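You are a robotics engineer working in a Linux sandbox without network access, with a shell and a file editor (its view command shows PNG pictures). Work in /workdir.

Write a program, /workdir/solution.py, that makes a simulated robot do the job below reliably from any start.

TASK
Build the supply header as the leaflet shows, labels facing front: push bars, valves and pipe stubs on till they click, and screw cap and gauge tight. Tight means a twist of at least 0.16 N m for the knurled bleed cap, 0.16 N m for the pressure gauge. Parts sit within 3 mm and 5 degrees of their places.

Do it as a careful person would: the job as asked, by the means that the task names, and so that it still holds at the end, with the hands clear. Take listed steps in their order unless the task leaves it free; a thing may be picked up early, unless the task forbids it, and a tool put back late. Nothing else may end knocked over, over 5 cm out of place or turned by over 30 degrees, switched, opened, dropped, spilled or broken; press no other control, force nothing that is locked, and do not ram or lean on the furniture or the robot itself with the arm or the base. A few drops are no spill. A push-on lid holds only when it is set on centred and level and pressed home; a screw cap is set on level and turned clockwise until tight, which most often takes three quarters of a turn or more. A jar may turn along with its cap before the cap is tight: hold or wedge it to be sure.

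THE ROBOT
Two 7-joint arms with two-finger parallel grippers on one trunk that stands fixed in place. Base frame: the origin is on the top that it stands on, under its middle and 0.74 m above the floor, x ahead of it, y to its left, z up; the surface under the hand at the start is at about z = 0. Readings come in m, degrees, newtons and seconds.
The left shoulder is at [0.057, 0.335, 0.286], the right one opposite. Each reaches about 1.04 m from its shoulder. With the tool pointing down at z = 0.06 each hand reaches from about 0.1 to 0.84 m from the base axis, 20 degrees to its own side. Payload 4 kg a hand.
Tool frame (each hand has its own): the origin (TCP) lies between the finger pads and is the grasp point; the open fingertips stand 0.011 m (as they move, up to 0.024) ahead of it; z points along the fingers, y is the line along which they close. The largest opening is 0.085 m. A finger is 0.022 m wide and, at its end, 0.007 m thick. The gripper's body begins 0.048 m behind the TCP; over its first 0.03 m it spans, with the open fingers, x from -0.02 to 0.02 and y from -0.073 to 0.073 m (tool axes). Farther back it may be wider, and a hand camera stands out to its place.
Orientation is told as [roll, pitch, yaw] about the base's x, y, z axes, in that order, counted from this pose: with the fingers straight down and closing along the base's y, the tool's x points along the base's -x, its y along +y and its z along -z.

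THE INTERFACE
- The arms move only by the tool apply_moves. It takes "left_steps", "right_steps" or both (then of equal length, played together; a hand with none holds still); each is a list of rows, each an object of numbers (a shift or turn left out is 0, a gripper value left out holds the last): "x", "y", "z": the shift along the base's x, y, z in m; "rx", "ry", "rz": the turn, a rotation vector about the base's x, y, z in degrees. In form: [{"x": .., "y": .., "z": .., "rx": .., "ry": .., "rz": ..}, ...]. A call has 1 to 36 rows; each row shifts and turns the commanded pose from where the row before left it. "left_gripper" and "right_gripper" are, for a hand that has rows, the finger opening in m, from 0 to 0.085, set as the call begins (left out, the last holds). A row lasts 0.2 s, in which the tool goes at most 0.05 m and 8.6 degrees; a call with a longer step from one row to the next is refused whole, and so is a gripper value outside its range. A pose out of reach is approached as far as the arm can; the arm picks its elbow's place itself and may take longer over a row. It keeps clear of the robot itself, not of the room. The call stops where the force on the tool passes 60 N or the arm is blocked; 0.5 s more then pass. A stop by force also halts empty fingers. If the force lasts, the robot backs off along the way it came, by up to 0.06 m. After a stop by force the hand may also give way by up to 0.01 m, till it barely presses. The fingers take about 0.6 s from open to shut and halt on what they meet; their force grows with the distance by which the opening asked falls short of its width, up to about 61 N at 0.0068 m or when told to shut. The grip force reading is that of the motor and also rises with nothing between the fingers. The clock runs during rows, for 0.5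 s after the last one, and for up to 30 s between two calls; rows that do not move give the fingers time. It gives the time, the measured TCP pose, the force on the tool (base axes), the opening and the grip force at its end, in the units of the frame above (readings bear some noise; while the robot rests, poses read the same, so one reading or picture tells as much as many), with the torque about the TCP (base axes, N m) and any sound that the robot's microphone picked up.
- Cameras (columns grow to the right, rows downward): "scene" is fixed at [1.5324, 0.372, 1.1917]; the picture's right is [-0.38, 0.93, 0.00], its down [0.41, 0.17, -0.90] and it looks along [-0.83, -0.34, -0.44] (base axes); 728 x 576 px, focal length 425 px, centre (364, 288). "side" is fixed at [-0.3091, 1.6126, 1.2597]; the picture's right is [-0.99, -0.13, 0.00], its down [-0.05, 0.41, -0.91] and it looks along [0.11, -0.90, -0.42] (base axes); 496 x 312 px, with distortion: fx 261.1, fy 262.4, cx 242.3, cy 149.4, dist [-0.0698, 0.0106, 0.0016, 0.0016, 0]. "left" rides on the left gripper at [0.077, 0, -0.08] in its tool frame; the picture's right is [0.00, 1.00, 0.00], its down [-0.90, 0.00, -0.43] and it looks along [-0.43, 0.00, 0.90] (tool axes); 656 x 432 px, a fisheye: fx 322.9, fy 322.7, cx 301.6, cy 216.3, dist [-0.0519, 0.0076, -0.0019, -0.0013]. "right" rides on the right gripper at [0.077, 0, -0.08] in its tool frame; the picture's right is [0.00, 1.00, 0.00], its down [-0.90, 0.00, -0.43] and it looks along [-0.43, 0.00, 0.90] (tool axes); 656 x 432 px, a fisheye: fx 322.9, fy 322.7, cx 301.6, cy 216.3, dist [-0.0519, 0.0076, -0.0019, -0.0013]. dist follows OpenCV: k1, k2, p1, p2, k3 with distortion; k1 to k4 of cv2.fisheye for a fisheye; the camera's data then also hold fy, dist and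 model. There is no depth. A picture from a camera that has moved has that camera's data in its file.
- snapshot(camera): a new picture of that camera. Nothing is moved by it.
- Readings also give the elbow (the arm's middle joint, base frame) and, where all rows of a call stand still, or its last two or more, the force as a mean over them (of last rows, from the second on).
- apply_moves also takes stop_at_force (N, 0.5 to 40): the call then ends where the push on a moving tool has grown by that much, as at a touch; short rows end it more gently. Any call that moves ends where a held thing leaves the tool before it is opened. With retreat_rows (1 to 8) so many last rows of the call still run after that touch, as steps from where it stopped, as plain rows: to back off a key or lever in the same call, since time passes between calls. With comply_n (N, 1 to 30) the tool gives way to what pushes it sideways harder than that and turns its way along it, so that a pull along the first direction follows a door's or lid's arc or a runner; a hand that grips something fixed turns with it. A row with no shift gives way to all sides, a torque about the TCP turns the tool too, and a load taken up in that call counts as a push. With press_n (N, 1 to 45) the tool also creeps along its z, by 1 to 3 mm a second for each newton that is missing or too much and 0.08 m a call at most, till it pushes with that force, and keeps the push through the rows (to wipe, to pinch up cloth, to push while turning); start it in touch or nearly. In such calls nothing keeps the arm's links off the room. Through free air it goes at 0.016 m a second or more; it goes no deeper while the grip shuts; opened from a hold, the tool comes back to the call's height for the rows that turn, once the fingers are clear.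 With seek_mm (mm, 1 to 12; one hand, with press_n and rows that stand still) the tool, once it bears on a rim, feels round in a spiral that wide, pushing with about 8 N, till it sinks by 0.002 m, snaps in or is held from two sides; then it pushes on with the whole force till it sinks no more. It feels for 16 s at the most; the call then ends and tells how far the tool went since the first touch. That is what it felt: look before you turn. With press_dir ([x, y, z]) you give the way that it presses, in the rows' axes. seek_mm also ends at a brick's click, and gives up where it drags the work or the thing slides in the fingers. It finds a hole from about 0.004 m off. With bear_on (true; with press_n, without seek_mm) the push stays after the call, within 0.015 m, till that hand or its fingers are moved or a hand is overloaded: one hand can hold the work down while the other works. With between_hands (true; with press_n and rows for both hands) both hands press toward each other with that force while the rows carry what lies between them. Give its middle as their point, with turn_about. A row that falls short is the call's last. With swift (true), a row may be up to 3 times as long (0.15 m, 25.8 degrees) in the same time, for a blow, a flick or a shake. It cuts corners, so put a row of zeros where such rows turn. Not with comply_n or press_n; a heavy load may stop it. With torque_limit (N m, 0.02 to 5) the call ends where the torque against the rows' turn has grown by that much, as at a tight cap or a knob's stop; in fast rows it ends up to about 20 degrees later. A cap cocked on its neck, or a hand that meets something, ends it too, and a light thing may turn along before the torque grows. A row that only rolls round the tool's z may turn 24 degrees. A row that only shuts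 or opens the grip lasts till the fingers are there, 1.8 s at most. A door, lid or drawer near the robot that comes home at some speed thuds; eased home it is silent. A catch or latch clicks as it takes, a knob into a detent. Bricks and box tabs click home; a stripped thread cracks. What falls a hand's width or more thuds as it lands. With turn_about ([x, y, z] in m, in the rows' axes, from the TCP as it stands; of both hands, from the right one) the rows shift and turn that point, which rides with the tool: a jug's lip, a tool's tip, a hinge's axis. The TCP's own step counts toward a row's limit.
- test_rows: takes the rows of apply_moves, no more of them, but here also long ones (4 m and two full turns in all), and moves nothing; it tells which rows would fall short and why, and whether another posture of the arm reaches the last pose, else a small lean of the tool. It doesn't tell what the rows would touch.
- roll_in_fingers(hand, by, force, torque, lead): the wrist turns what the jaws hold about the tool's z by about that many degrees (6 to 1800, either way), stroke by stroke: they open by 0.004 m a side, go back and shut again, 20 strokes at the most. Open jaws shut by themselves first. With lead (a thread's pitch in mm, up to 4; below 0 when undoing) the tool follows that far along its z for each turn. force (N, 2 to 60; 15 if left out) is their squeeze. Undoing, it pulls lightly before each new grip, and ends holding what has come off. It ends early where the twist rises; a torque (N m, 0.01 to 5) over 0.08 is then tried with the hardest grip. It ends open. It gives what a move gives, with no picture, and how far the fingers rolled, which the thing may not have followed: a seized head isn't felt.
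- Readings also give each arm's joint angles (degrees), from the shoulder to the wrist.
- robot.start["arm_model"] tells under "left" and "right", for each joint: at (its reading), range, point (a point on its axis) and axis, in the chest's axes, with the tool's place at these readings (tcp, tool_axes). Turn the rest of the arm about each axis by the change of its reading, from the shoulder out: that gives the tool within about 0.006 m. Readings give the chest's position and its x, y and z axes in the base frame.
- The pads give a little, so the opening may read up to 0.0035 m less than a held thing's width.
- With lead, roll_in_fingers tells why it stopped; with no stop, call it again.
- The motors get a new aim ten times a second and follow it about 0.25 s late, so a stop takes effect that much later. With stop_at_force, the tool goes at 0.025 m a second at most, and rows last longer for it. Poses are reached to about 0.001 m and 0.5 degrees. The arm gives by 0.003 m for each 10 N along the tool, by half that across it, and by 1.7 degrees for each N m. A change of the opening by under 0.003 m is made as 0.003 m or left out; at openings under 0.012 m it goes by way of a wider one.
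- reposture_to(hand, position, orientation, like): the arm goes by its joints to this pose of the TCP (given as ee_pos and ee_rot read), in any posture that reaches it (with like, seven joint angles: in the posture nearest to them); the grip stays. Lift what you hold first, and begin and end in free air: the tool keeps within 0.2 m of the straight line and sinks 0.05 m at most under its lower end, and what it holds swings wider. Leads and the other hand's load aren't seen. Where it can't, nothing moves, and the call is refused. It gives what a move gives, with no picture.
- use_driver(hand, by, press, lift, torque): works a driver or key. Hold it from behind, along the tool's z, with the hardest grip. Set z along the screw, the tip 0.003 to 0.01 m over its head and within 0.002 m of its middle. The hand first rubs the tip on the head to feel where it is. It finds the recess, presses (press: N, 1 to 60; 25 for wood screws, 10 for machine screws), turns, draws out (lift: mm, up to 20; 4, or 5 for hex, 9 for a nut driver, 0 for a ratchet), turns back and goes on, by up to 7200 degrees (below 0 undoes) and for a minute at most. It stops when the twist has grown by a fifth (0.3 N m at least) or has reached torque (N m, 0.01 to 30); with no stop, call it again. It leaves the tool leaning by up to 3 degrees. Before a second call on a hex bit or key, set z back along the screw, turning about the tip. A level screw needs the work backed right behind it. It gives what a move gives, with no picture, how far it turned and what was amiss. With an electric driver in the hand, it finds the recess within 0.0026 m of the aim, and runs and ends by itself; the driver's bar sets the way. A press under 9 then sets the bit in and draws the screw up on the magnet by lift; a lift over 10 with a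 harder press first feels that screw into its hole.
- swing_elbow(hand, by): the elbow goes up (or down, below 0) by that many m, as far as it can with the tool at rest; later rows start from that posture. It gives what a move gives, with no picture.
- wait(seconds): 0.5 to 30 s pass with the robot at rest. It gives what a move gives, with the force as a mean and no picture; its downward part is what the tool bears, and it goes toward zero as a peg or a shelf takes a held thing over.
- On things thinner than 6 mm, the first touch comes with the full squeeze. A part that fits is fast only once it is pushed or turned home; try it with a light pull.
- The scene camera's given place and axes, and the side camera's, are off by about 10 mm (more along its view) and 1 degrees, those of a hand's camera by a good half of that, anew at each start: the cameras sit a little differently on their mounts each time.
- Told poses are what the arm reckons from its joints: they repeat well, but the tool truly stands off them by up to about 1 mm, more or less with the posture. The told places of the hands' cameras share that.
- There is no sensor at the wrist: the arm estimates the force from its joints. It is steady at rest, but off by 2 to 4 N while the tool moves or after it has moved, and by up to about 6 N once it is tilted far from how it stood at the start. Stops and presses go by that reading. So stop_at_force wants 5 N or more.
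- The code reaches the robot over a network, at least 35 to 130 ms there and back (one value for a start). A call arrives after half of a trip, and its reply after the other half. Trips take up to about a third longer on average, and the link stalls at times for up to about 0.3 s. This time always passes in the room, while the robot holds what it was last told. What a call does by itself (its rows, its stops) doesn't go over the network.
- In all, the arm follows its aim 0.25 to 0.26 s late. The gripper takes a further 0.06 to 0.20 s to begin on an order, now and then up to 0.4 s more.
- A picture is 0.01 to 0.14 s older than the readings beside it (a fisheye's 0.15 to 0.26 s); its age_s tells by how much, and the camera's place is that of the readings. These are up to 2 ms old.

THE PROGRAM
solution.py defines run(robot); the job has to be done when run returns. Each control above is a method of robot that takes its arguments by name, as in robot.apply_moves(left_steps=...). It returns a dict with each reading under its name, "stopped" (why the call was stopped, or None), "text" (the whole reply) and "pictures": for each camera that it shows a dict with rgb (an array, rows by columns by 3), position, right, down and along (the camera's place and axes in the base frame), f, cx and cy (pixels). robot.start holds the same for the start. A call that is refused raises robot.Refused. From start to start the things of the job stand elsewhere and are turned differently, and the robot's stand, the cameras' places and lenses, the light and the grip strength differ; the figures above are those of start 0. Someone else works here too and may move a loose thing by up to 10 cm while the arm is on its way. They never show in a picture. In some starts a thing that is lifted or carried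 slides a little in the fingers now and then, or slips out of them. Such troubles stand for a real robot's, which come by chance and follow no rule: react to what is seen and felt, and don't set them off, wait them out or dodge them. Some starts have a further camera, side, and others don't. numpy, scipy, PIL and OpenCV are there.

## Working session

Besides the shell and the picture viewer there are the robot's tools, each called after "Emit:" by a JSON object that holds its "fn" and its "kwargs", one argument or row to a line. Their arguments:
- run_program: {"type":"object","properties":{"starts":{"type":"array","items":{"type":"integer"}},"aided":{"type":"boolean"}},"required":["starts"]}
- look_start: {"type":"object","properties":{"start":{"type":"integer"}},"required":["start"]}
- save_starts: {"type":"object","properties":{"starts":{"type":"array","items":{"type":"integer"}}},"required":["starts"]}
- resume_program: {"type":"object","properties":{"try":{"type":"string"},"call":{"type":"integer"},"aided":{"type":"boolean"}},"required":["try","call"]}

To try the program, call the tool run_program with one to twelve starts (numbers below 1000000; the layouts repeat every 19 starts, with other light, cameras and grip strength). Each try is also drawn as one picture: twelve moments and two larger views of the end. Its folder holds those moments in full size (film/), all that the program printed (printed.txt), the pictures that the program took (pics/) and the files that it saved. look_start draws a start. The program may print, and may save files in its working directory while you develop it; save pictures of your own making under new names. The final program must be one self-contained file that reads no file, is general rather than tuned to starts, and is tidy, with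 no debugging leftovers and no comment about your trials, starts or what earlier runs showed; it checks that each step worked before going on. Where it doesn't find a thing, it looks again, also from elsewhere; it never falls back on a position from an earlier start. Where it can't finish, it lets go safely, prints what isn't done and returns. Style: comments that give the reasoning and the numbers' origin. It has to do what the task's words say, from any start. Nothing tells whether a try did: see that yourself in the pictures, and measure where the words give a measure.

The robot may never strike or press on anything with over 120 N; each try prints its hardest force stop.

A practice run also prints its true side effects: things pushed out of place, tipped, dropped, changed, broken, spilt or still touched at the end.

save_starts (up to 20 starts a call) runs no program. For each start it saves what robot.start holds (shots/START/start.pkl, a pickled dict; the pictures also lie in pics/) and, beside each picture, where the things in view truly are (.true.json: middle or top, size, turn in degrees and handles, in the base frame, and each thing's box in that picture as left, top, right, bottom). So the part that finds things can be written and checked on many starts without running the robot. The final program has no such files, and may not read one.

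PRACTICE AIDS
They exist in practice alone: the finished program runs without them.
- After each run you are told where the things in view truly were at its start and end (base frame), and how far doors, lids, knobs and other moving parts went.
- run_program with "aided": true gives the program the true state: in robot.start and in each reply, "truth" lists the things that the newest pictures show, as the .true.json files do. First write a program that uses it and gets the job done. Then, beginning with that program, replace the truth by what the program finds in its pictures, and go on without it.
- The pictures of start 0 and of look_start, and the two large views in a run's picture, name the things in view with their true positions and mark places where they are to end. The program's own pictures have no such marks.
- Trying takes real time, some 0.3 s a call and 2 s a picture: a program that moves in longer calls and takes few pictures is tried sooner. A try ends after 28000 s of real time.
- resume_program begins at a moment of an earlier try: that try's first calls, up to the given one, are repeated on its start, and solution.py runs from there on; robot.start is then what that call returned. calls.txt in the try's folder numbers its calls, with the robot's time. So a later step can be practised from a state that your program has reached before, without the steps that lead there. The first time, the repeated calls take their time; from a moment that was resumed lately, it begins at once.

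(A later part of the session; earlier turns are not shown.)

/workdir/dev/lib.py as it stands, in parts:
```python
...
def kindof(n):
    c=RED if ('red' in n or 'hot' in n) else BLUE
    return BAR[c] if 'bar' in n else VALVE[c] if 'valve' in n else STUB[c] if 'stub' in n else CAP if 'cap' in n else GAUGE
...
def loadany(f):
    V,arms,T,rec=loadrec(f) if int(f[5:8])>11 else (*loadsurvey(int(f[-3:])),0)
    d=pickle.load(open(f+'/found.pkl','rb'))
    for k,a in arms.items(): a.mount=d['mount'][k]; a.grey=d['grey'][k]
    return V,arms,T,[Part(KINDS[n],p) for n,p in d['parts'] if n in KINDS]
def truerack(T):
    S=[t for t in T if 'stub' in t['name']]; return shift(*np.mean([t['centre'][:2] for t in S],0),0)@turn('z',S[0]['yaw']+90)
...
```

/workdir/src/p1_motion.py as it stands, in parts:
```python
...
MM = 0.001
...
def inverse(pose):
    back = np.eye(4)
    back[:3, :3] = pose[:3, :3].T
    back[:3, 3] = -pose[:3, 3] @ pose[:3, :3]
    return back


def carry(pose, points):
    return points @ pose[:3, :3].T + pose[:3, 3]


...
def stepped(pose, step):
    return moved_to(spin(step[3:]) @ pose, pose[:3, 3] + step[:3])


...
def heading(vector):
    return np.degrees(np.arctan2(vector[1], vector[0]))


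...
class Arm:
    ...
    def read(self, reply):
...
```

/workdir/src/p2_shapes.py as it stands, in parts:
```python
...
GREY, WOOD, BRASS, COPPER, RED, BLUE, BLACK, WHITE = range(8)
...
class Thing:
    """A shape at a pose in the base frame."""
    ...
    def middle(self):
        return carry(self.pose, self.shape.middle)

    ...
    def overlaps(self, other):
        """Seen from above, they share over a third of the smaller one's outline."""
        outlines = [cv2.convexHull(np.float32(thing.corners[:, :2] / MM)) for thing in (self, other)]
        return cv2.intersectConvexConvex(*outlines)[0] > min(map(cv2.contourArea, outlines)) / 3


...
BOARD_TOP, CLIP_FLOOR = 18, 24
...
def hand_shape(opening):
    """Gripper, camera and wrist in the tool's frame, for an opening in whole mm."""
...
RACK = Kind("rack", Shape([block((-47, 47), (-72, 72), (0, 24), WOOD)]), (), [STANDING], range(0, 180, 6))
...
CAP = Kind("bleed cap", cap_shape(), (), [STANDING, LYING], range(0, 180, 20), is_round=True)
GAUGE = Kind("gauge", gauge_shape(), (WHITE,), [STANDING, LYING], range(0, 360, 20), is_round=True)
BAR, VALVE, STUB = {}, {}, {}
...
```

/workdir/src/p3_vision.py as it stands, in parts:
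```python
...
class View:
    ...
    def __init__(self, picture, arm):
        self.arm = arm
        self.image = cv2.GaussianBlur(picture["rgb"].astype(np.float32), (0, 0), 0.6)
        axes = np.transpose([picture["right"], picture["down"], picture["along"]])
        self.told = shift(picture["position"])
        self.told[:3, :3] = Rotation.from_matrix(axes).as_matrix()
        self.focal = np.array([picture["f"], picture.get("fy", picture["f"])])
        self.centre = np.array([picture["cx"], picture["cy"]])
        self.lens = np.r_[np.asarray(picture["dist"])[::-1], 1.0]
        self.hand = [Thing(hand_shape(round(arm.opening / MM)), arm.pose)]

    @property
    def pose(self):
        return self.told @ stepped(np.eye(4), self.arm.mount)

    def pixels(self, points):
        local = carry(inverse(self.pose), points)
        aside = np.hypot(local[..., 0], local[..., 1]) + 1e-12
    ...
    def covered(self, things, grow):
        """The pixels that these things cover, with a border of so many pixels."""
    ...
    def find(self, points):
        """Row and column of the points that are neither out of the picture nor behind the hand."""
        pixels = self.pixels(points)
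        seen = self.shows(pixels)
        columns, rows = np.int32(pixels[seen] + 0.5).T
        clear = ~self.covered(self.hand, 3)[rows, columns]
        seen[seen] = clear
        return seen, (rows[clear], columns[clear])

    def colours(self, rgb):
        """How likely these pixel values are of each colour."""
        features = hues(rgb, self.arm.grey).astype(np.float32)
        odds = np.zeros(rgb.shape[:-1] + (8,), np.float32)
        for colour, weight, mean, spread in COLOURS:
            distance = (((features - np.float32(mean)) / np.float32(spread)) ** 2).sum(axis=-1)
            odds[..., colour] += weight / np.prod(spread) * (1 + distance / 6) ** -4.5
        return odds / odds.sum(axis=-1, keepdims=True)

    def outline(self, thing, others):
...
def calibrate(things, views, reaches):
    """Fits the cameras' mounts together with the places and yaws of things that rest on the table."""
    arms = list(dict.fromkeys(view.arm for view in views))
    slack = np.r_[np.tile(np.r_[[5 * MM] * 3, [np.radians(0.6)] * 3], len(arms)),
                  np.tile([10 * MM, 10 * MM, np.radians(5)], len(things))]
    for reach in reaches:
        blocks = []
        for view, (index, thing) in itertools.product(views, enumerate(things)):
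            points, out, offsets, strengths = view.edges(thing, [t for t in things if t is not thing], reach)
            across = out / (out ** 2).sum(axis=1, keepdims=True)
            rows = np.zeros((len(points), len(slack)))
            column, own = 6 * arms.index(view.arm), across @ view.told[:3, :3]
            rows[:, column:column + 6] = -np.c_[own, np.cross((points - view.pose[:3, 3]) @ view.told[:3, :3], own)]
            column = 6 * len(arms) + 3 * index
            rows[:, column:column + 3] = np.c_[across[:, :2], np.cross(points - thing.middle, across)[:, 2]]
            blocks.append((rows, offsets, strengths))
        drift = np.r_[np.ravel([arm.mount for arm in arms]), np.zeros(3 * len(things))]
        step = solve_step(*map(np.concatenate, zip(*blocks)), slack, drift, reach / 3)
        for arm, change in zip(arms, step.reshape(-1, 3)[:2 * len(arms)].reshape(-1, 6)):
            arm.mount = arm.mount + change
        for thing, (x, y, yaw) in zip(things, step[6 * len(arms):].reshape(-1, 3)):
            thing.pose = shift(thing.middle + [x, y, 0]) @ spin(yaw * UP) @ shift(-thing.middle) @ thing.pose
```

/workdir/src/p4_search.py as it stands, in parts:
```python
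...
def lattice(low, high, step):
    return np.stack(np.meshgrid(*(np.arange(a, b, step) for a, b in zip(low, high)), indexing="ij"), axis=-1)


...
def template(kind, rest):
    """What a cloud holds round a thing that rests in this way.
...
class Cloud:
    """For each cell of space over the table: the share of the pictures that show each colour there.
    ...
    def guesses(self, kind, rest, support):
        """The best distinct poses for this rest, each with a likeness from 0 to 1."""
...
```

```bash
cd /workdir && cat src/p4_search.py src/p5_bench.py; cat /tmp/t8.py; cat /tmp/all.sh; cat /tmp/t9.py
```

```text
# ----------------------------------------------------------------------------------------------
# Finding things in a set of pictures
# ----------------------------------------------------------------------------------------------

def lattice(low, high, step):
    return np.stack(np.meshgrid(*(np.arange(a, b, step) for a, b in zip(low, high)), indexing="ij"), axis=-1)


def balance(views):
    """Learns how each camera shows the grey table, which fills most of the space before the robot."""
    ground = lattice((0.1, -0.3, 0), (0.46, 0.8, MM), 0.01).reshape(-1, 3)
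    for arm in {view.arm for view in views}:
        rgb = np.vstack([view.image[view.find(ground)[1]] for view in views if view.arm is arm])
        tint = hues(rgb, np.median(rgb, axis=0))[:, :2]
        plain = np.linalg.norm(tint - np.median(tint, axis=0), axis=1) < 0.08
        arm.grey = np.percentile(rgb[plain], 60, axis=0)     # above the median, because of the shadows


@functools.cache
def template(kind, rest):
    """What a cloud holds round a thing that rests in this way.

    Gives a few points well inside it and then, for all its colours together and for each mark,
    points with the share of twelve eyes above it that would see these colours along their rays.
    """
    thing = Thing(kind.shape, kind.rests[rest])
    low, high = thing.corners.min(axis=0), thing.corners.max(axis=0)
    points = lattice(low - [0.007, 0.007, -0.002], high + 0.005, (np.prod(high - low) / 4000) ** (1 / 3)).reshape(-1, 3)
    points = np.random.default_rng(0).permutation(points)
    seen = []
    for azimuth in range(0, 360, 30):
        eye = carry(turn("z", azimuth), np.array([0.25 if azimuth % 60 else 0.1, 0, 0.3]))
        seen.append(cast([thing], eye, (points - eye) / np.linalg.norm(points - eye, axis=1, keepdims=True))[1])
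    samples = []
    for colours in [kind.colours] + [[mark] for mark in kind.marks]:
        share = np.isin(seen, colours).mean(axis=0)
        chosen = np.flatnonzero(share > 0 if samples else share >= 0)[:250]
        samples.append((colours, points[chosen], share[chosen]))
    return points[np.isin(seen, kind.colours).all(axis=0)][:24], samples


class Cloud:
    """For each cell of space over the table: the share of the pictures that show each colour there.

    A colour that all the pictures agree on belongs to a thing at that very place, whereas the prints
    on the leaflet and all else behind a cell differ from one picture to the next.
    """

    def __init__(self, views, low, high, step):
        self.low, self.step = np.array(low), step
        self.points = lattice(low, high, step)
        self.shares = np.zeros(self.points.shape[:3] + (8,), np.float32)
        count = np.zeros(self.points.shape[:3], np.float32)
        for view in views:
            seen, where = view.find(self.points)
            # Far and slanting views say less: their weight halves at 0.35 m.
            weight = 1 / (1 + (np.linalg.norm(self.points[seen] - view.pose[:3, 3], axis=1) / 0.35) ** 4)
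            self.shares[seen] += cv2.blur(view.colours(view.image), (3, 3))[where] * np.float32(weight)[:, None]
            count[seen] += weight
        self.shares /= count[..., None] + 0.1

    def cells(self, points):
        index = np.int32((points - self.low) / self.step + 0.5)
        return tuple(np.clip(index[..., k], 0, self.shares.shape[k] - 1) for k in range(3))

    def guesses(self, kind, rest, support):
        """The best distinct poses for this rest, each with a likeness from 0 to 1."""
        inside, samples = template(kind, rest)
        layers = [self.shares[..., colours].sum(axis=-1) for colours, _, _ in samples]
        spots = self.points[:, :, 0].reshape(-1, 3).copy()
        spots[:, 2] = support(spots)
        spots = spots[layers[0][self.cells(spots + inside.mean(axis=0) * UP)] > 0.4]
        yaws = kind.yaws[:1] if kind.round and abs(kind.rests[rest][2, 2]) > 0.9 else kind.yaws
        found = []
        for yaw in yaws:
            spun = turn("z", yaw)
            places = spots[(layers[0][self.cells(spots[:, None] + carry(spun, inside))] > 0.4).mean(axis=1) > 0.8]
            likeness = np.ones(len(places))
            for layer, (_, points, share) in zip(layers, samples):
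                there = layer[self.cells(places[:, None] + carry(spun, points))]
                if layer is layers[0]:
                    likeness *= 2 * there @ share / ((there ** 2).sum(axis=1) + share @ share)
                else:
                    # How much of a mark shows depends on the views, so only its pattern counts.
                    likeness *= np.sqrt((there @ share + 1) / (np.linalg.norm(there, axis=1) * np.linalg.norm(share) + 3))
            found.append(np.c_[likeness, places, np.full(len(places), yaw)])
        found, best = np.vstack(found), []
        while len(found) and len(best) < 16:
            top = found[np.argmax(found[:, 0])]
            best.append((top[0], Part(kind, shift(top[1:4]) @ turn("z", top[4]) @ kind.rests[rest])))
            found = found[(np.linalg.norm(found[:, 1:3] - top[1:3], axis=1) > 0.015)
                          | (np.abs(wrapped(found[:, 4] - top[4])) > 50)]
        return best


def nearest_views(views, thing, count):
    showing = [view for view in views if view.find(thing.middle[None])[0][0]]
    return sorted(showing, key=lambda view: np.linalg.norm(view.pose[:3, 3] - thing.middle))[:count]


def agreement(part, others, views):
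    """How well (0 to 1) the pictures show a part's colours where it would have them, and only there."""
    samples = template(part.kind, 0)[1]
    points = carry(part.pose @ inverse(part.kind.rests[0]), np.vstack([points for _, points, _ in samples]))
    drawn, shown = [np.zeros((0, 8))], [np.zeros((0, 8))]
    for view in views:
        seen, where = view.find(points)
        rays = points[seen] - view.pose[:3, 3]
        rays /= np.linalg.norm(rays, axis=1, keepdims=True)
        (depth, colour), (other_depth, other_colour) = (cast(group, view.pose[:3, 3], rays) for group in ([part], others))
        # Where something else of like colour shows instead, the pixel says nothing about this part.
        telling = (depth < other_depth) | ~np.isin(other_colour, part.kind.colours)
        drawn.append(np.eye(8)[np.where(depth < other_depth, colour, GREY)[telling]])
        shown.append(view.colours(view.image[where][telling]))
    overlaps = []
    for colours, _, _ in samples:
        due, there = (np.vstack(pixels)[:, colours].sum(axis=1) for pixels in (drawn, shown))
        overlaps.append((2 * due @ there + 8) / (due.sum() + there.sum() + 10))
    return np.prod(overlaps) ** (1 / len(overlaps))


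def search(cloud, views, wanted, known, support):
    """Finds parts of the wanted kinds (listed as often as they occur), apart from the known things."""
    guesses = [guess for kind in set(wanted) for rest in range(len(kind.rests))
               for guess in cloud.guesses(kind, rest, support)]
    guesses = [part for likeness, part in sorted(guesses, key=lambda guess: -guess[0]) if likeness > 0.25]
    found, wanted = [], list(wanted)
    for _ in range(len(wanted) + 5):
        guesses = [part for part in guesses if part.kind in wanted and nearest_views(views, part, 1)
                   and not any(part.overlaps(other) for other in known + found
                               if (other.kind in BASES) == (part.kind in BASES))]
        if not guesses:
            break
        # The best guess and its rivals for the same place are each fitted; the pictures then decide.
        rivals = [part for part in guesses if part.overlaps(guesses[0])][:8]
        guesses = [part for part in guesses if part not in rivals]
        near, ratings = nearest_views(views, rivals[0], 6), []
        for part in rivals:
            match = fit(part, known + found, near, (6, 6, 0, 0, 0, 12))
            ratings.append((agreement(part, known + found, near), match))
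        best = int(np.argmax([colours ** 2 * match for colours, match in ratings]))
        P(rivals[best].kind.name, best, np.round(ratings, 2).tolist(), rivals[best].middle.round(3), rivals[best].pose[2, :3].round(1))
        # The board is looked for before the cameras are calibrated, when few edges can meet.
        if ratings[best][0] > 0.5 and (ratings[best][1] > 0.3 or rivals[best].kind is BOARD):
            found.append(rivals[best])
            wanted.remove(rivals[best].kind)
    return found


# ----------------------------------------------------------------------------------------------
# The bench: what stands where
# ----------------------------------------------------------------------------------------------

# Camera places for one arm's half of a survey: x, distance sideways from the board, z, the tool's
# yaw from the arm's own direction, and its pitch. The yaws stay within one turn of the wrist.
LOOKOUTS = ((0.27, 0.27, 0.32, -60, 15), (0.27, 0.0, 0.31, -60, 5), (0.42, 0.05, 0.34, -180, 15),
            (0.38, 0.27, 0.33, -180, 10), (0.22, 0.24, 0.32, -300, 10), (0.27, 0.0, 0.3, -300, 15))
FURTHER_LOOKOUTS = ((0.2, 0.45, 0.36, -60, 20), (0.4, 0.4, 0.38, -180, 20), (0.42, 0.15, 0.36, -240, 25),
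                    (0.2, 0.1, 0.34, -300, 25))
CAMERA = shift(0.077, 0, -0.08)     # in the tool's frame


class Bench:
    def __init__(self, robot):
        self.robot = robot
        self.arms = Arm(robot, "right"), Arm(robot, "left")
        self.board = None

    def use(self, arm):
        """The other arm keeps out of the way while this one works."""
        self.arms[arm is self.arms[0]].park()
        return arm

    def look(self, arm):
        # A fisheye's picture is up to 0.26 s old, and the arm takes as long to come to rest.
        arm.read(self.robot.wait(seconds=0.5))
        return View(self.robot.snapshot(camera=arm.name)["pictures"][arm.name], arm)

    def tour(self, middle, lookouts):
        """Pictures of both hands' cameras all round this y."""
        views = []
        for arm in sorted(self.arms, key=lambda arm: arm.parked):
            self.use(arm)
            for x, aside, z, yaw, pitch in lookouts:
                place = np.array([x, middle + np.sign(arm.shoulder[1]) * aside, z])
                outward = (place - arm.shoulder) * [1, 1, 0]
                # Neither too near the arm's own shoulder nor too far from it.
                reach = np.linalg.norm(outward)
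                place += outward * (np.clip(reach, 0.24, 0.52) / reach - 1)
                try:
                    arm.travel(tool_pose(place, arm.azimuth(place) + yaw, pitch) @ inverse(CAMERA), 0.22, grip=0.085)
                except Trouble as trouble:
                    P(trouble)
                    continue
                views.append(self.look(arm))
        return views

    def find_board(self, views):
        balance(views)
        found = search(Cloud(views, (0.05, -0.5, 0), (0.55, 0.9, 0.05), 6 * MM), views, [BOARD], [], lambda _: 0)
        return found[0] if found else None
exec(open('/workdir/dev/lib.py').read())
import os
for f in sys.argv[1:]:
    L=[]
    def P(*a): L.append(a)
    V,arms,T,rec=loadrec(f) if '013' in f or int(f[5:8])>13 else (*loadsurvey(int(f[-3:])),0); t0=time.time()
    balance(V)
    board=search(Cloud(V,(0.05,-0.5,0),(0.55,0.9,0.05),0.006),V,[BOARD],[],lambda s:0)[0]
    calibrate([board],V,(12,8,4,2,2)); y=board.pose[1,3]
    c=Cloud(V,(0.03,y-.5,0),(0.55,y+.5,0.09),0.003)
    def support(s): return BOARD_TOP*MM*(np.abs(carry(inverse(board.pose),s)[:,:2])<(.08,.145)).all(1)
    known=[board]
    for k in ([RACK],list(BAR.values()),list(VALVE.values())*3,[GAUGE],list(STUB.values())*3,[CAP]):
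        known+=search(c,V,k,known,support)
    m0=[a.mount.copy() for a in arms.values()]; calibrate(known,V,(3,2))
    r=compare(known,T); bad=[x for x in r if isinstance(x,str) or x[1]>1.5 or abs(x[2])>3 or abs(x[3])>3]
    acc=[(a[0],*a[2][a[1]]) for a in L]; low={}
    for n,x,y in acc: n=n.split()[-1]; low.setdefault(n,[]).append((x,y))
    print(f[-3:],(board.pose[:2,3]*1e3).round(1),'t',round(time.time()-t0),'dm',[np.abs((a.mount-m)[:3]*1e3).max().round(1).item() for a,m in zip(arms.values(),m0)],[x if isinstance(x,str) else tuple(map(str,x)) for x in bad],{n:(len(v),np.min(v,0).tolist()) for n,v in low.items()},flush=True)
    pickle.dump(dict(parts=[(p.kind.name,p.pose) for p in known],mount={k:a.mount for k,a in arms.items()},grey={k:a.grey for k,a in arms.items()}),open(f+'/found.pkl','wb'))
export OMP_NUM_THREADS=1 OPENBLAS_NUM_THREADS=1; (python3 /tmp/t8.py runs/013_start11[4-9] > /tmp/o1 2>&1 &  python3 /tmp/t8.py runs/013_start12[0-4] runs/011_start101 > /tmp/o2 2>&1; wait); cat /tmp/o1 /tmp/o2 | tr -d "'"
exec(open('/workdir/dev/lib.py').read())
V,arms,T,rec=loadrec(sys.argv[1]); balance(V); ims=[]
for i in map(int,sys.argv[2:]):
    v=V[i]; c=v.colours(v.image)@np.array(PAL,np.float32); ims.append(cv2.resize(np.vstack([v.image[:330],c[:330]]),None,fx=.78,fy=.78,interpolation=cv2.INTER_AREA))
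save('/tmp/a.png',np.vstack([np.hstack(ims[i:i+3]) for i in range(0,len(ims),3)]))
```

```bash
cd /workdir && cat dev/lib.py dev/common.py dev/tail.py dev/build.py dev/m_survey.py; ls runs
```

```text
import sys,pickle,time,glob,json
sys.path.insert(0,'/workdir/dev')
import cam as oldcam
for f in sorted(glob.glob('/workdir/src/p[0-9]*.py')): exec(compile(open(f).read(),f,'exec'))
exec(open('/workdir/dev/dims.py').read())
class FakeArm:
    def __init__(s,name,mount): s.name=name; s.mount=np.array(mount,float); s.grey=None; s.pose=np.eye(4); s.opening=.085
def save(n,im): cv2.imwrite(n,np.clip(im,0,255).astype(np.uint8)[...,::-1])
def cropv(v,P,size,n=330):
    d=np.asarray(P)-v.pose[:3,3]; d/=np.linalg.norm(d); ex=np.cross(d,[0,0,1.]); ex/=np.linalg.norm(ex); ey=np.cross(d,ex)
    a,b=np.meshgrid(*[((np.arange(n)+.5)/n-.5)*size]*2)
    uv=v.pixels(P+a[...,None]*ex+b[...,None]*ey).astype(np.float32)
    im=np.clip(cv2.remap(v.image,uv[...,0],uv[...,1],cv2.INTER_CUBIC),0,255).astype(np.uint8)
    eye=v.pose[:3,3]
    def to(Q):
        r=Q-eye; r=r*(np.linalg.norm(P-eye)/(r@d))[:,None]+eye-P
        return (np.c_[r@ex,r@ey]/size+.5)*n-.5
    return im,to
def dots(im,uv,c):
    for p in uv: cv2.circle(im,tuple(int(x) for x in np.round(p*16)),12,c,-1,cv2.LINE_AA,4)
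def allrays(v,step=1):
    H,W=v.image.shape[:2]; uv=np.stack(np.meshgrid(np.arange(0,W,step),np.arange(0,H,step)),-1).astype(float)
    a=(uv-v.centre)/v.focal; d=np.linalg.norm(a,axis=-1)+1e-9; t=d.copy()
    for i in range(12): t=d/np.polyval(v.lens,np.minimum(t,1.2)**2)
    return uv,np.concatenate([a*(np.sin(t)/d)[...,None],np.cos(t)[...,None]],-1)@v.pose[:3,:3].T
PAL=[(128,128,128),(225,190,140),(200,170,0),(255,110,0),(230,0,40),(0,60,255),(0,0,0),(0,220,220)]
def scatter(D,name,n=2500):
    im=np.full((700,1500,3),255,np.uint8)
    def A(d): return np.c_[(d[:,0]+1.2)/3.2*740,690-(d[:,1]+2)/3.4*690]
    def B(d): return np.c_[760+(d[:,0]-d[:,1]+2)/4.8*740,690-(d[:,2]+2.6)/3.4*690]
    for t in np.arange(-2.5,3,.5):
        x=int((t+1.2)/3.2*740); y=int(690-(t+2)/3.4*690)
        if 0<=x<740: im[:,x]=225; cv2.putText(im,str(t),(x,695),0,.4,(0,0,0))
        if 0<=y<700: im[y,:740]=225; cv2.putText(im,str(t),(0,y),0,.4,(0,0,0))
        x=int(760+(t+2)/4.8*740); y=int(690-(t+2.6)/3.4*690)
        if 760<=x<1500: im[:,x]=225; cv2.putText(im,str(t),(x,695),0,.4,(0,0,0))
        if 0<=y<700: im[y,760:]=225; cv2.putText(im,str(t),(760,y),0,.4,(0,0,0))
    for k,d in D.items():
        d=d[np.random.permutation(len(d))[:n]]; dots(im,A(d),PAL[k]); dots(im,B(d),PAL[k])
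    save(name,im)
def P(*a): pass
def loadsurvey(n,run='011'):
    d=pickle.load(open(f'/workdir/runs/{run}_start{n}/log.pkl','rb')); arms={k:FakeArm(k,np.zeros(6)) for k in('left','right')}; V=[]
    for e in d['views']:
        a=arms[e['hand']]; a.pose=e['pose']; a.opening=e['opening']; V.append(View(e['pic'],a))
    return V,arms,d['start']['truth']
def kindof(n):
    c=RED if ('red' in n or 'hot' in n) else BLUE
    return BAR[c] if 'bar' in n else VALVE[c] if 'valve' in n else STUB[c] if 'stub' in n else CAP if 'cap' in n else GAUGE
def compare(parts,T):
    out=[]
    for t in T:
        k=kindof(t['name']); c=[p for p in parts if p.kind is k]
        if not c: out.append(k.name+' MISSING'); continue
        p=min(c,key=lambda p:np.linalg.norm(p.middle-t['centre'])); e=(p.middle-t['centre'])*1e3
        tilt=angle(p.pose[:3,2],UP); dy=0 if k.round or t['tilt']>5 else wrapped(heading(p.pose[:3,0])-90-t['yaw'])
        out.append((k.name,np.abs(e[:2]).max().round(1),round(dy,1),round(tilt-t['tilt'])))
    return out
def loadrec(folder):
    rec=pickle.load(open(folder+'/rec.pkl','rb'))
    class Rb: start=rec[0]['start']
    arms={k:Arm(Rb,k) for k in('right','left')}; V=[]
    files=sorted(f for f in glob.glob(folder+'/pics/*.png') if '/000_' not in f); es=[e for e in rec[1:] if 'pic' in e]
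    for e,f in zip(es,files):
        a=arms[e['hand']]; a.read(e['reply']); assert e['hand'] in f
        v=View(dict(e['pic'],rgb=cv2.imread(f)[...,::-1]),a); v.n=e['n']; v.truth=e['truth']; V.append(v)
    return V,arms,rec[0]['truth'],rec
KINDS={k.name:k for k in [BOARD,RACK,CAP,GAUGE,*BAR.values(),*VALVE.values(),*STUB.values()]}
def loadany(f):
    V,arms,T,rec=loadrec(f) if int(f[5:8])>11 else (*loadsurvey(int(f[-3:])),0)
    d=pickle.load(open(f+'/found.pkl','rb'))
    for k,a in arms.items(): a.mount=d['mount'][k]; a.grey=d['grey'][k]
    return V,arms,T,[Part(KINDS[n],p) for n,p in d['parts'] if n in KINDS]
def truerack(T):
    S=[t for t in T if 'stub' in t['name']]; return shift(*np.mean([t['centre'][:2] for t in S],0),0)@turn('z',S[0]['yaw']+90)
def trueparts(T,found):
    out=[p for p in found if p.kind is BOARD]
    for t in T:
        k=kindof(t['name'])
        if t['tilt']<5: out.append(Part(k,shift(*t['centre'][:2],0)@turn('z',t['yaw']+90)@k.rests[0]))
        else: out+=[p for p in found if p.kind is k and np.linalg.norm(p.middle-t['centre'])<.004]
    return out

import pickle, time
LOG=open('log.txt','w'); T0=time.time(); NOW=[0.0]; TRUTH={}; REC=[]
def P(*a): print('%6.1f'%NOW[0],*a,file=LOG,flush=True)
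def brief(k):
    o=[]
    for n,v in k.items():
        if n.endswith('_steps'):
            s=np.array([[r.get(c,0) for c in('x','y','z','rx','ry','rz')] for r in v]).sum(0)
            o.append(f"{n[0]}x{len(v)}{np.round(s*[1e3,1e3,1e3,1,1,1],1).tolist()}")
        else: o.append(f"{n}={np.round(v,3).tolist() if not isinstance(v,(str,bool)) else v}")
    return ' '.join(o)
class Spy:
    "records calls; hides the truth from the program"
    def __init__(s,r):
        s.r=r; s.Refused=r.Refused; s.start=dict(r.start); s.n=0; s.f=open('trace.txt','w'); s.last=r.start
        s.truth=s.start.pop('truth',None); REC.append(dict(start=s.start,truth=s.truth))
    def __getattr__(s,name):
        def call(**k):
            s.n+=1
            try: r=getattr(s.r,name)(**k)
            except s.Refused as e: print(s.n,name,brief(k),'REFUSED',e,file=s.f,flush=True); raise
            if 'truth' in r: s.truth=r.pop('truth')
            t=''
            if 'time' in r:
                NOW[0]=r['time']; s.last=r; h=k.get('hand') or ('left' if 'left_steps' in k else 'right' if 'right_steps' in k else None)
                if h: t=f"p{np.round(np.array(r[h+'_ee_pos'])*1e3,1).tolist()} r{r[h+'_ee_rot']} F{r.get(h+'_mean force',r[h+'_wrist_force'])} T{r[h+'_torque']} w{r[h+'_grip_width']}"
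            keys=('left_','right_','time','chest')
            x=' | '.join(l for l in r['text'].split('\n') if not l.startswith(keys)) if name!='snapshot' else ''
            print(s.n,'%.1f'%NOW[0],name,brief(k),'->',t,x[:420],file=s.f,flush=True)
            if name=='snapshot':
                c=k['camera']; REC.append(dict(n=s.n,hand=c,pic={a:b for a,b in r['pictures'][c].items() if a!='rgb'},reply={a:b for a,b in s.last.items() if a not in('pictures','text')},truth=s.truth))
            return r
        return call

_run=run
def run(robot):
    global SPY
    SPY=Spy(robot)
    try: _run(SPY)
    finally:
        pickle.dump(REC,open('rec.pkl','wb')); P('real',round(time.time()-T0))
import sys,glob,re
parts=''.join(open(f).read() for f in sorted(glob.glob('/workdir/src/p[0-9]*.py')))
if sys.argv[1]=='final':
    s=''.join(l for l in parts.splitlines(True) if not re.match(r'\s*P\(',l))
else:
    s=parts+open('/workdir/dev/common.py').read()+('' if sys.argv[1]=='dev' else open('/workdir/dev/'+sys.argv[1]+'.py').read())+open('/workdir/dev/tail.py').read()
compile(s,'solution.py','exec'); open('/workdir/solution.py','w').write(s); print(len(s.splitlines()),'lines')
def run(robot):
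    B=Bench(robot)
    b=B.find_board([View(robot.start['pictures'][a.name],a) for a in B.arms])
    P('board',b and b.middle)
    V=B.tour(b.middle[1],LOOKOUTS); P(len(V))
002_start0
003_start0
005_start0
006_start0
007_start0
008_start0
009_start0
010_start0
011_start101
011_start102
011_start103
011_start104
012_start0
013_start114
013_start115
013_start116
013_start117
013_start118
013_start119
013_start120
013_start121
013_start122
013_start123
013_start124
013_start125
```

View /workdir/start0/pics/000_scene.png

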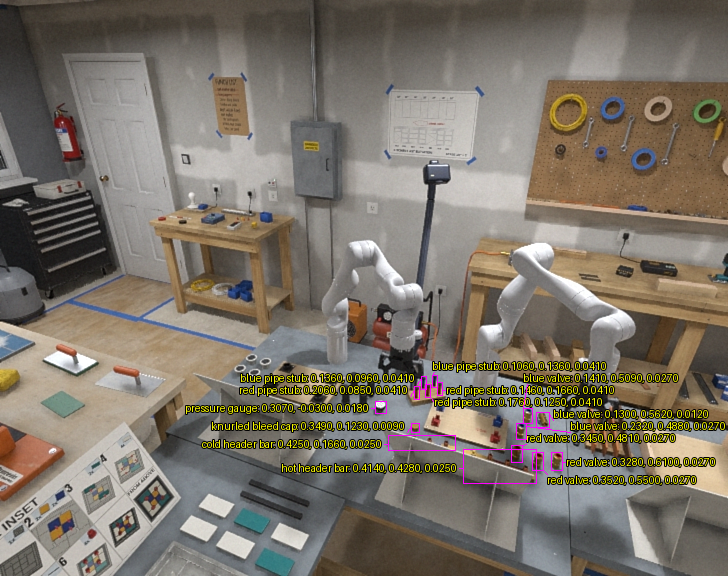

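```bash
cd /workdir && export OMP_NUM_THREADS=1 && python3 /tmp/t9.py runs/013_start116 0 2 3 5 8 9 && cat dev/lst.py && cat dev/train.py
```

```text
import json,glob,pickle
for s in (0,19,38,1,20,2,21,40,3,22,6,25,7,26):
    seen={}
    for f in glob.glob(f'shots/{s}/pics/*.true.json'):
        for t in json.load(open(f))['things']:
            seen[(t['name'],tuple(t['centre']))]=t
    st=pickle.load(open(f'shots/{s}/start.pkl','rb'))
    o=[]
    for k,t in sorted(seen.items()):
        if t['tilt']>5: o.append(f"{t['name']} {t['centre'][:2]} y{t['yaw']} t{t['tilt']}")
    g=[t for t in seen.values() if 'gauge' in t['name']][0]
    h=[t for t in seen.values() if 'hot' in t['name']][0]
    c=[t for t in seen.values() if 'cold' in t['name']][0]
    print(s,len(seen),'hot',h['centre'][:2],h['yaw'],'cold',c['centre'][:2],c['yaw'],'|',o, [ (round(st['pictures'][c]['f']),st['pictures'][c]['rgb'].shape[:2],st['pictures'][c].get('model')) for c in ('right',)])
exec(open('/workdir/dev/lib.py').read())
D=pickle.load(open('dev/colours.pkl','rb')); rng=np.random.default_rng(0)
mix={GREY:({0:1},2,3.),WOOD:({11:1,21:1},3,1.5),BRASS:({32:1,42:1,62:.5},4,1.),COPPER:({33:1},2,.3),RED:({14:1,34:.3,44:.7,54:1},3,1.),BLUE:({15:1,35:.3,45:.7,55:1},3,1.),BLACK:({56:1,76:.3},2,.7),WHITE:({77:1},1,.3)}
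rows=[]
for c,(src,K,W) in mix.items():
    X=np.vstack([D[k][rng.integers(len(D[k]),size=int(6000*w))] for k,w in src.items()]).astype(float)
    X[:,:2]*=rng.normal(1,.08,(len(X),1)); X+=rng.normal(0,1,X.shape)*[.012,.012,.07]
    best=None
    for rep in range(4):
        mu=X[rng.integers(len(X),size=K)]; sd=np.tile(X.std(0),(K,1)); w=np.ones(K)/K
        for it in range(80):
            d=(((X[:,None]-mu)/sd)**2).sum(-1); p=w/sd.prod(1)*(1+d/6)**-4.5; ll=np.log(p.sum(1)).mean(); r=p/p.sum(1,keepdims=True); u=r*9/(6+d)
            w=r.mean(0); mu=(u.T@X)/u.sum(0)[:,None]; sd=np.maximum(np.sqrt((u[...,None]*(X[:,None]-mu)**2).sum(0)/r.sum(0)[:,None]),[.02,.02,.1])
        if best is None or ll>best[0]: best=(ll,w,mu,sd)
    _,w,mu,sd=best
    for k in np.argsort(-w): rows.append((c,round(float(w[k]*W),2),tuple((mu[k].round(2)+0.).tolist()),tuple(sd[k].round(2).tolist())))
COLOURS[:]=rows
def post(X):
    o=np.zeros((len(X),8))
    for c,w,m,s in rows: o[:,c]+=w/np.prod(s)*(1+(((X-m)/s)**2).sum(1)/6)**-4.5
    return o/o.sum(1,keepdims=True)
for k in sorted(D): print(k,post(D[k]).mean(0).round(2))
N='GREY WOOD BRASS COPPER RED BLUE BLACK WHITE'.split()
s=open('src/p3_vision.py').read(); a=s.index('COLOURS = ['); b=s.index(']\n',a)
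open('src/p3_vision.py','w').write(s[:a]+'COLOURS = [\n'+''.join(f'    ({N[c]}, {w}, {m}, {sd}),\n' for c,w,m,sd in rows)+s[b:])
```

View /tmp/a.png

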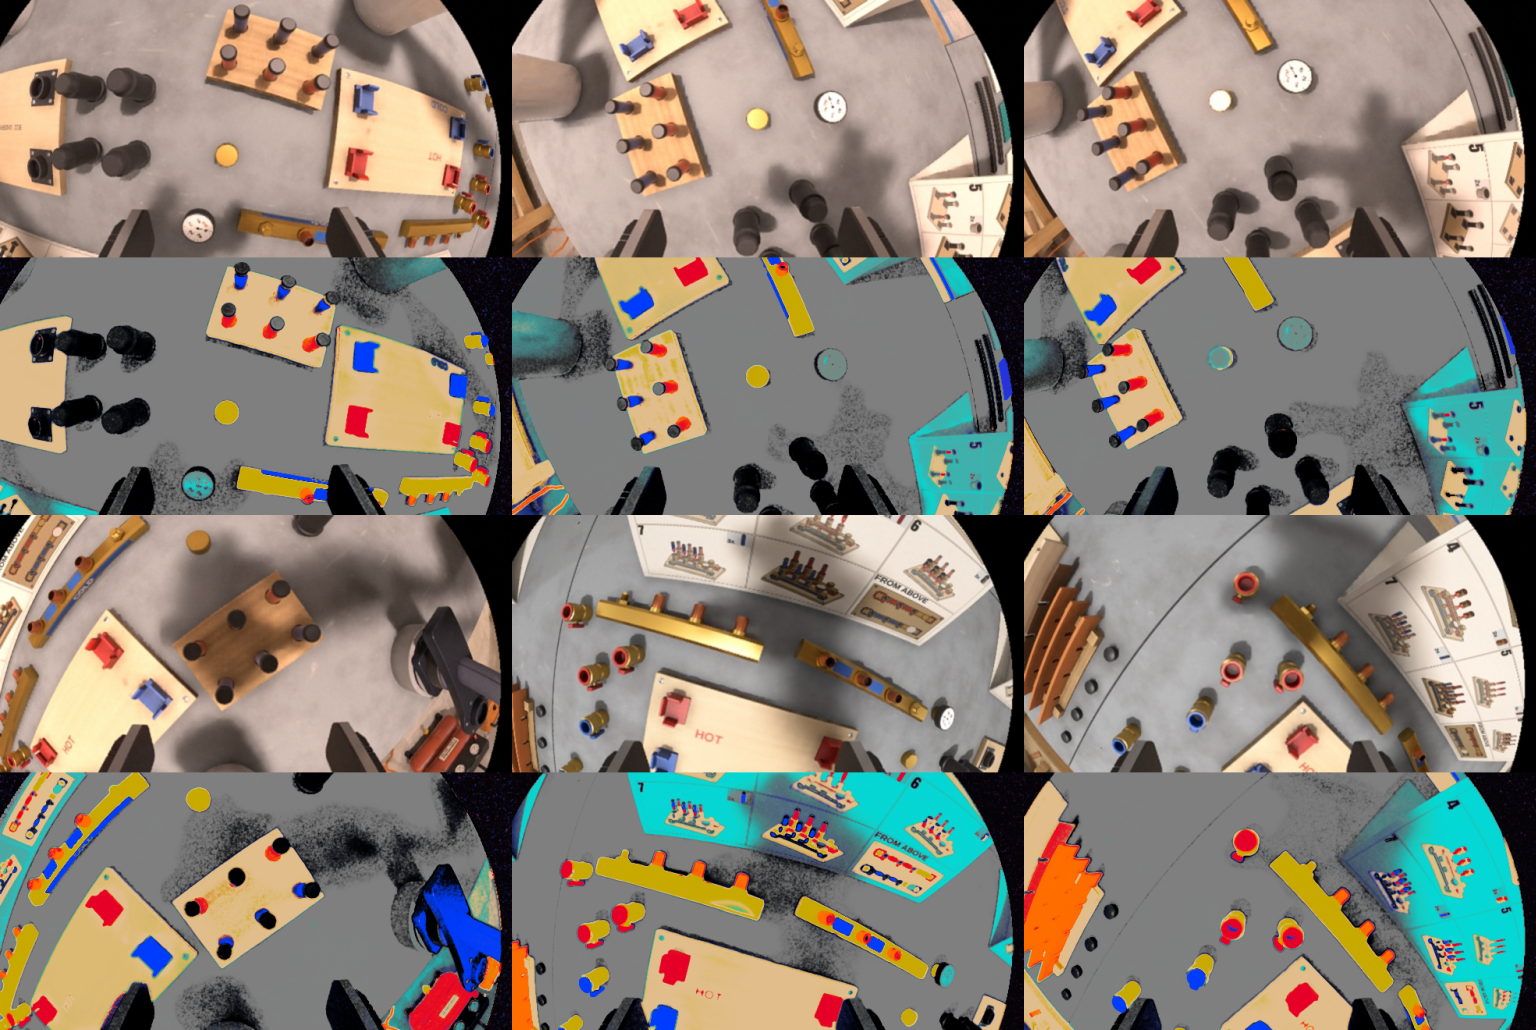

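```bash
cd /workdir && export OMP_NUM_THREADS=1 OPENBLAS_NUM_THREADS=1 && cat > /tmp/t10.py <<'E'
exec(open('/workdir/dev/lib.py').read())
f=sys.argv[1]
V,arms,T,found=loadany(f); board=found[0]; y=board.pose[1,3]
t0=time.time(); c=Cloud(V,(0.03,y-.5,0),(0.55,y+.5,0.09),0.003); print('cloud',time.time()-t0)
def support(s): return BOARD_TOP*MM*(np.abs(carry(inverse(board.pose),s)[:,:2])<(.08,.145)).all(1)
print([(t['name'],t['centre'],t['yaw'],t['tilt']) for t in T if 'bar' in t['name'] or 'gauge' in t['name']], truerack(T)[:2,3])
for k in (RACK,BAR[RED],GAUGE):
    for r in range(len(k.rests)):
        t0=time.time(); ins,s=template(k,r); t1=time.time(); g=c.guesses(k,r,support)
        print(k.name,r,len(ins),'t',round(t1-t0,1),round(time.time()-t1,1),[(round(l,2),p.middle[:2].round(3).tolist(),round(heading(p.pose[:3,1]))) for l,p in g[:4]])
E
python3 /tmp/t10.py runs/013_start116
```

```text
cloud 8.99375605583191
[('hot header bar', [0.419, 0.54, 0.013], 89.0, 90), ('cold header bar', [0.412, 0.26, 0.025], -97.0, 0), ('pressure gauge', [0.407, 0.092, 0.018], -142.0, 0)] [0.18883333 0.16533333]
rack 0 24 t 0.0 0.7 [(np.float64(0.98), [0.267, 0.361], 180), (np.float64(0.97), [0.267, 0.376], 180), (np.float64(0.97), [0.267, 0.376], 126), (np.float64(0.97), [0.255, 0.385], 90)]
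red bar 0 24 t 0.1 2.5 [(np.float64(0.53), [0.045, 0.841], 178), (np.float64(0.53), [0.03, 0.841], 178), (np.float64(0.52), [0.072, 0.847], -174), (np.float64(0.52), [0.06, 0.838], -178)]
red bar 1 24 t 0.1 2.6 [(np.float64(0.51), [0.072, 0.895], 90), (np.float64(0.5), [0.186, 0.895], 90), (np.float64(0.5), [0.036, 0.85], -178), (np.float64(0.49), [0.129, 0.892], 90)]
red bar 2 24 t 0.1 2.2 [(np.float64(0.52), [0.42, 0.538], -90), (np.float64(0.48), [0.174, 0.898], 90), (np.float64(0.47), [0.039, 0.841], 174), (np.float64(0.47), [0.105, 0.853], 166)]
gauge 0 24 t 0.1 0.1 [(np.float64(0.85), [0.495, 0.589], 90), (np.float64(0.84), [0.51, 0.589], 90), (np.float64(0.83), [0.495, 0.478], 90), (np.float64(0.83), [0.525, 0.592], 90)]
gauge 1 24 t 0.1 1.1 [(np.float64(0.82), [0.483, 0.592], 150), (np.float64(0.8), [0.492, 0.472], 150), (np.float64(0.8), [0.489, 0.583], -150), (np.float64(0.8), [0.489, 0.589], 30)]
```

```bash
cd /workdir && export OMP_NUM_THREADS=1 OPENBLAS_NUM_THREADS=1 && python3 - <<'E'
import re
s=open('src/p3_vision.py').read()
s=s.replace('''        self.hand = [Thing(hand_shape(round(arm.opening / MM)), arm.pose)]

    @property
    def pose(self):
        return self.told @ stepped(np.eye(4), self.arm.mount)
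''','''        self.hand = [Thing(hand_shape(round(arm.opening / MM)), arm.pose)]
        self.place()

    def place(self):
        """Takes over the latest estimate of how the camera sits on the hand."""
        self.pose = self.told @ stepped(np.eye(4), self.arm.mount)
        self.clear = ~self.covered(self.hand, 3)
''')
s=s.replace("clear = ~self.covered(self.hand, 3)[rows, columns]","clear = self.clear[rows, columns]")
s=s.replace('''            arm.mount = arm.mount + change
''','''            arm.mount = arm.mount + change
        for view in views:
            view.place()
''')
s=s.replace('''        return odds / odds.sum(axis=-1, keepdims=True)
''','''        odds[rgb.min(axis=-1) > 235] = np.eye(8)[WHITE]     # overexposed, so the ratios mean nothing
        return odds / odds.sum(axis=-1, keepdims=True)
''')
open('src/p3_vision.py','w').write(s)
s=open('src/p4_search.py').read()
s=s.replace('''                    likeness *= 2 * there @ share / ((there ** 2).sum(axis=1) + share @ share)
''','''                    # The share has to fall off round the thing too, which it doesn't on a wide surface.
                    there, share = there - there.mean(axis=1, keepdims=True), share - share.mean()
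                    likeness *= 2 * there @ share / ((there ** 2).sum(axis=1) + share @ share)
''')
s=s.replace("points = lattice(low - [0.007, 0.007, -0.002], high + 0.005,","points = lattice(low - [0.012, 0.012, -0.002], high + [0.012, 0.012, 0.005],")
s=s.replace("[:250]","[:400]")
open('src/p4_search.py','w').write(s)
s=open('dev/lib.py').read()
s=s.replace("    for k,a in arms.items(): a.mount=d['mount'][k]; a.grey=d['grey'][k]\n","    for k,a in arms.items(): a.mount=d['mount'][k]; a.grey=d['grey'][k]\n    for v in V: v.place()\n")
open('dev/lib.py','w').write(s)
E
cat > /tmp/t10.py <<'E'
exec(open('/workdir/dev/lib.py').read())
for f in sys.argv[1:]:
  V,arms,T,found=loadany(f); board=found[0]; y=board.pose[1,3]
  t0=time.time(); c=Cloud(V,(0.03,y-.5,0),(0.55,y+.5,0.08),0.0035)
  def support(s): return BOARD_TOP*MM*(np.abs(carry(inverse(board.pose),s)[:,:2])<(.08,.145)).all(1)
  o=[]
  for k in (RACK,*BAR.values(),*VALVE.values(),GAUGE,*STUB.values(),CAP):
    g=sorted([x for r in range(len(k.rests)) for x in c.guesses(k,r,support)],key=lambda x:-x[0])
    tr=[truerack(T)[:2,3]] if k is RACK else [t['centre'][:2] for t in T if kindof(t['name']) is k]
    allt=np.array([t['centre'][:2] for t in T]+[truerack(T)[:2,3]])
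    good=[max([l for l,p in g if np.linalg.norm(p.middle[:2]-t)<.008]+[0]) for t in tr]
    bad=[(l,p) for l,p in g if np.linalg.norm(p.middle[:2]-allt,axis=1).min()>.03 and not any(p.overlaps(q) for q in found if 'bar' in q.kind.name)]
    o.append(f"{k.name[:1]}{k.name.split()[-1][:2]} {min(good):.2f}/{bad[0][0] if bad else 0:.2f}")
  print(f[-3:],round(time.time()-t0),' '.join(o),flush=True)
E
(python3 /tmp/t10.py runs/013_start11[4-9] > /tmp/o1 2>&1 &  python3 /tmp/t10.py runs/013_start12[0-4] runs/011_start101 > /tmp/o2 2>&1; wait); cat /tmp/o1 /tmp/o2; grep -l "bar" runs/00*/printed.txt | head; ls runs/005_start0 runs/006_start0
```

```text
114 38 rra 0.73/0.66 rba 0.62/0.35 bba 0.57/0.30 rva 0.76/0.66 bva 0.70/0.68 gga 0.83/0.58 rst 0.00/0.46 bst 0.53/0.42 bca 0.93/0.00
115 30 rra 0.65/0.66 rba 0.64/0.32 bba 0.53/0.31 rva 0.71/0.65 bva 0.71/0.62 gga 0.87/0.50 rst 0.60/0.42 bst 0.00/0.42 bca 0.90/0.00
116 36 rra 0.71/0.63 rba 0.50/0.37 bba 0.48/0.40 rva 0.77/0.64 bva 0.64/0.63 gga 0.75/0.48 rst 0.68/0.42 bst 0.57/0.42 bca 0.91/0.65
117 31 rra 0.70/0.66 rba 0.59/0.33 bba 0.56/0.30 rva 0.76/0.66 bva 0.71/0.69 gga 0.82/0.53 rst 0.58/0.41 bst 0.55/0.42 bca 0.93/0.00
118 31 rra 0.64/0.67 rba 0.62/0.32 bba 0.54/0.29 rva 0.79/0.63 bva 0.72/0.69 gga 0.84/0.59 rst 0.58/0.41 bst 0.54/0.43 bca 0.91/0.00
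119 28 rra 0.74/0.66 rba 0.66/0.31 bba 0.55/0.30 rva 0.78/0.65 bva 0.72/0.62 gga 0.87/0.54 rst 0.67/0.37 bst 0.64/0.41 bca 0.92/0.00
120 35 rra 0.62/0.68 rba 0.74/0.29 bba 0.59/0.29 rva 0.75/0.64 bva 0.73/0.66 gga 0.83/0.56 rst 0.49/0.42 bst 0.42/0.46 bca 0.87/0.00
121 32 rra 0.72/0.67 rba 0.59/0.34 bba 0.53/0.32 rva 0.74/0.65 bva 0.75/0.68 gga 0.86/0.58 rst 0.64/0.41 bst 0.58/0.42 bca 0.91/0.00
122 30 rra 0.00/0.67 rba 0.61/0.29 bba 0.60/0.30 rva 0.75/0.65 bva 0.68/0.64 gga 0.81/0.57 rst 0.41/0.42 bst 0.42/0.52 bca 0.90/0.00
123 30 rra 0.73/0.69 rba 0.67/0.34 bba 0.54/0.33 rva 0.76/0.64 bva 0.68/0.62 gga 0.85/0.50 rst 0.67/0.42 bst 0.62/0.42 bca 0.93/0.00
124 36 rra 0.71/0.66 rba 0.60/0.31 bba 0.59/0.39 rva 0.77/0.65 bva 0.68/0.64 gga 0.76/0.51 rst 0.61/0.37 bst 0.51/0.50 bca 0.90/0.64
101 37 rra 0.00/0.67 rba 0.72/0.31 bba 0.42/0.32 rva 0.74/0.66 bva 0.71/0.64 gga 0.79/0.57 rst 0.00/0.38 bst 0.00/0.49 bca 0.84/0.00
runs/002_start0/printed.txt
runs/005_start0:
calls.txt
film
film.png
log.pkl
pics
printed.txt
solution.py
tests.txt

runs/006_start0:
calls.txt
film
film.png
log.txt
pics
printed.txt
solution.py
```

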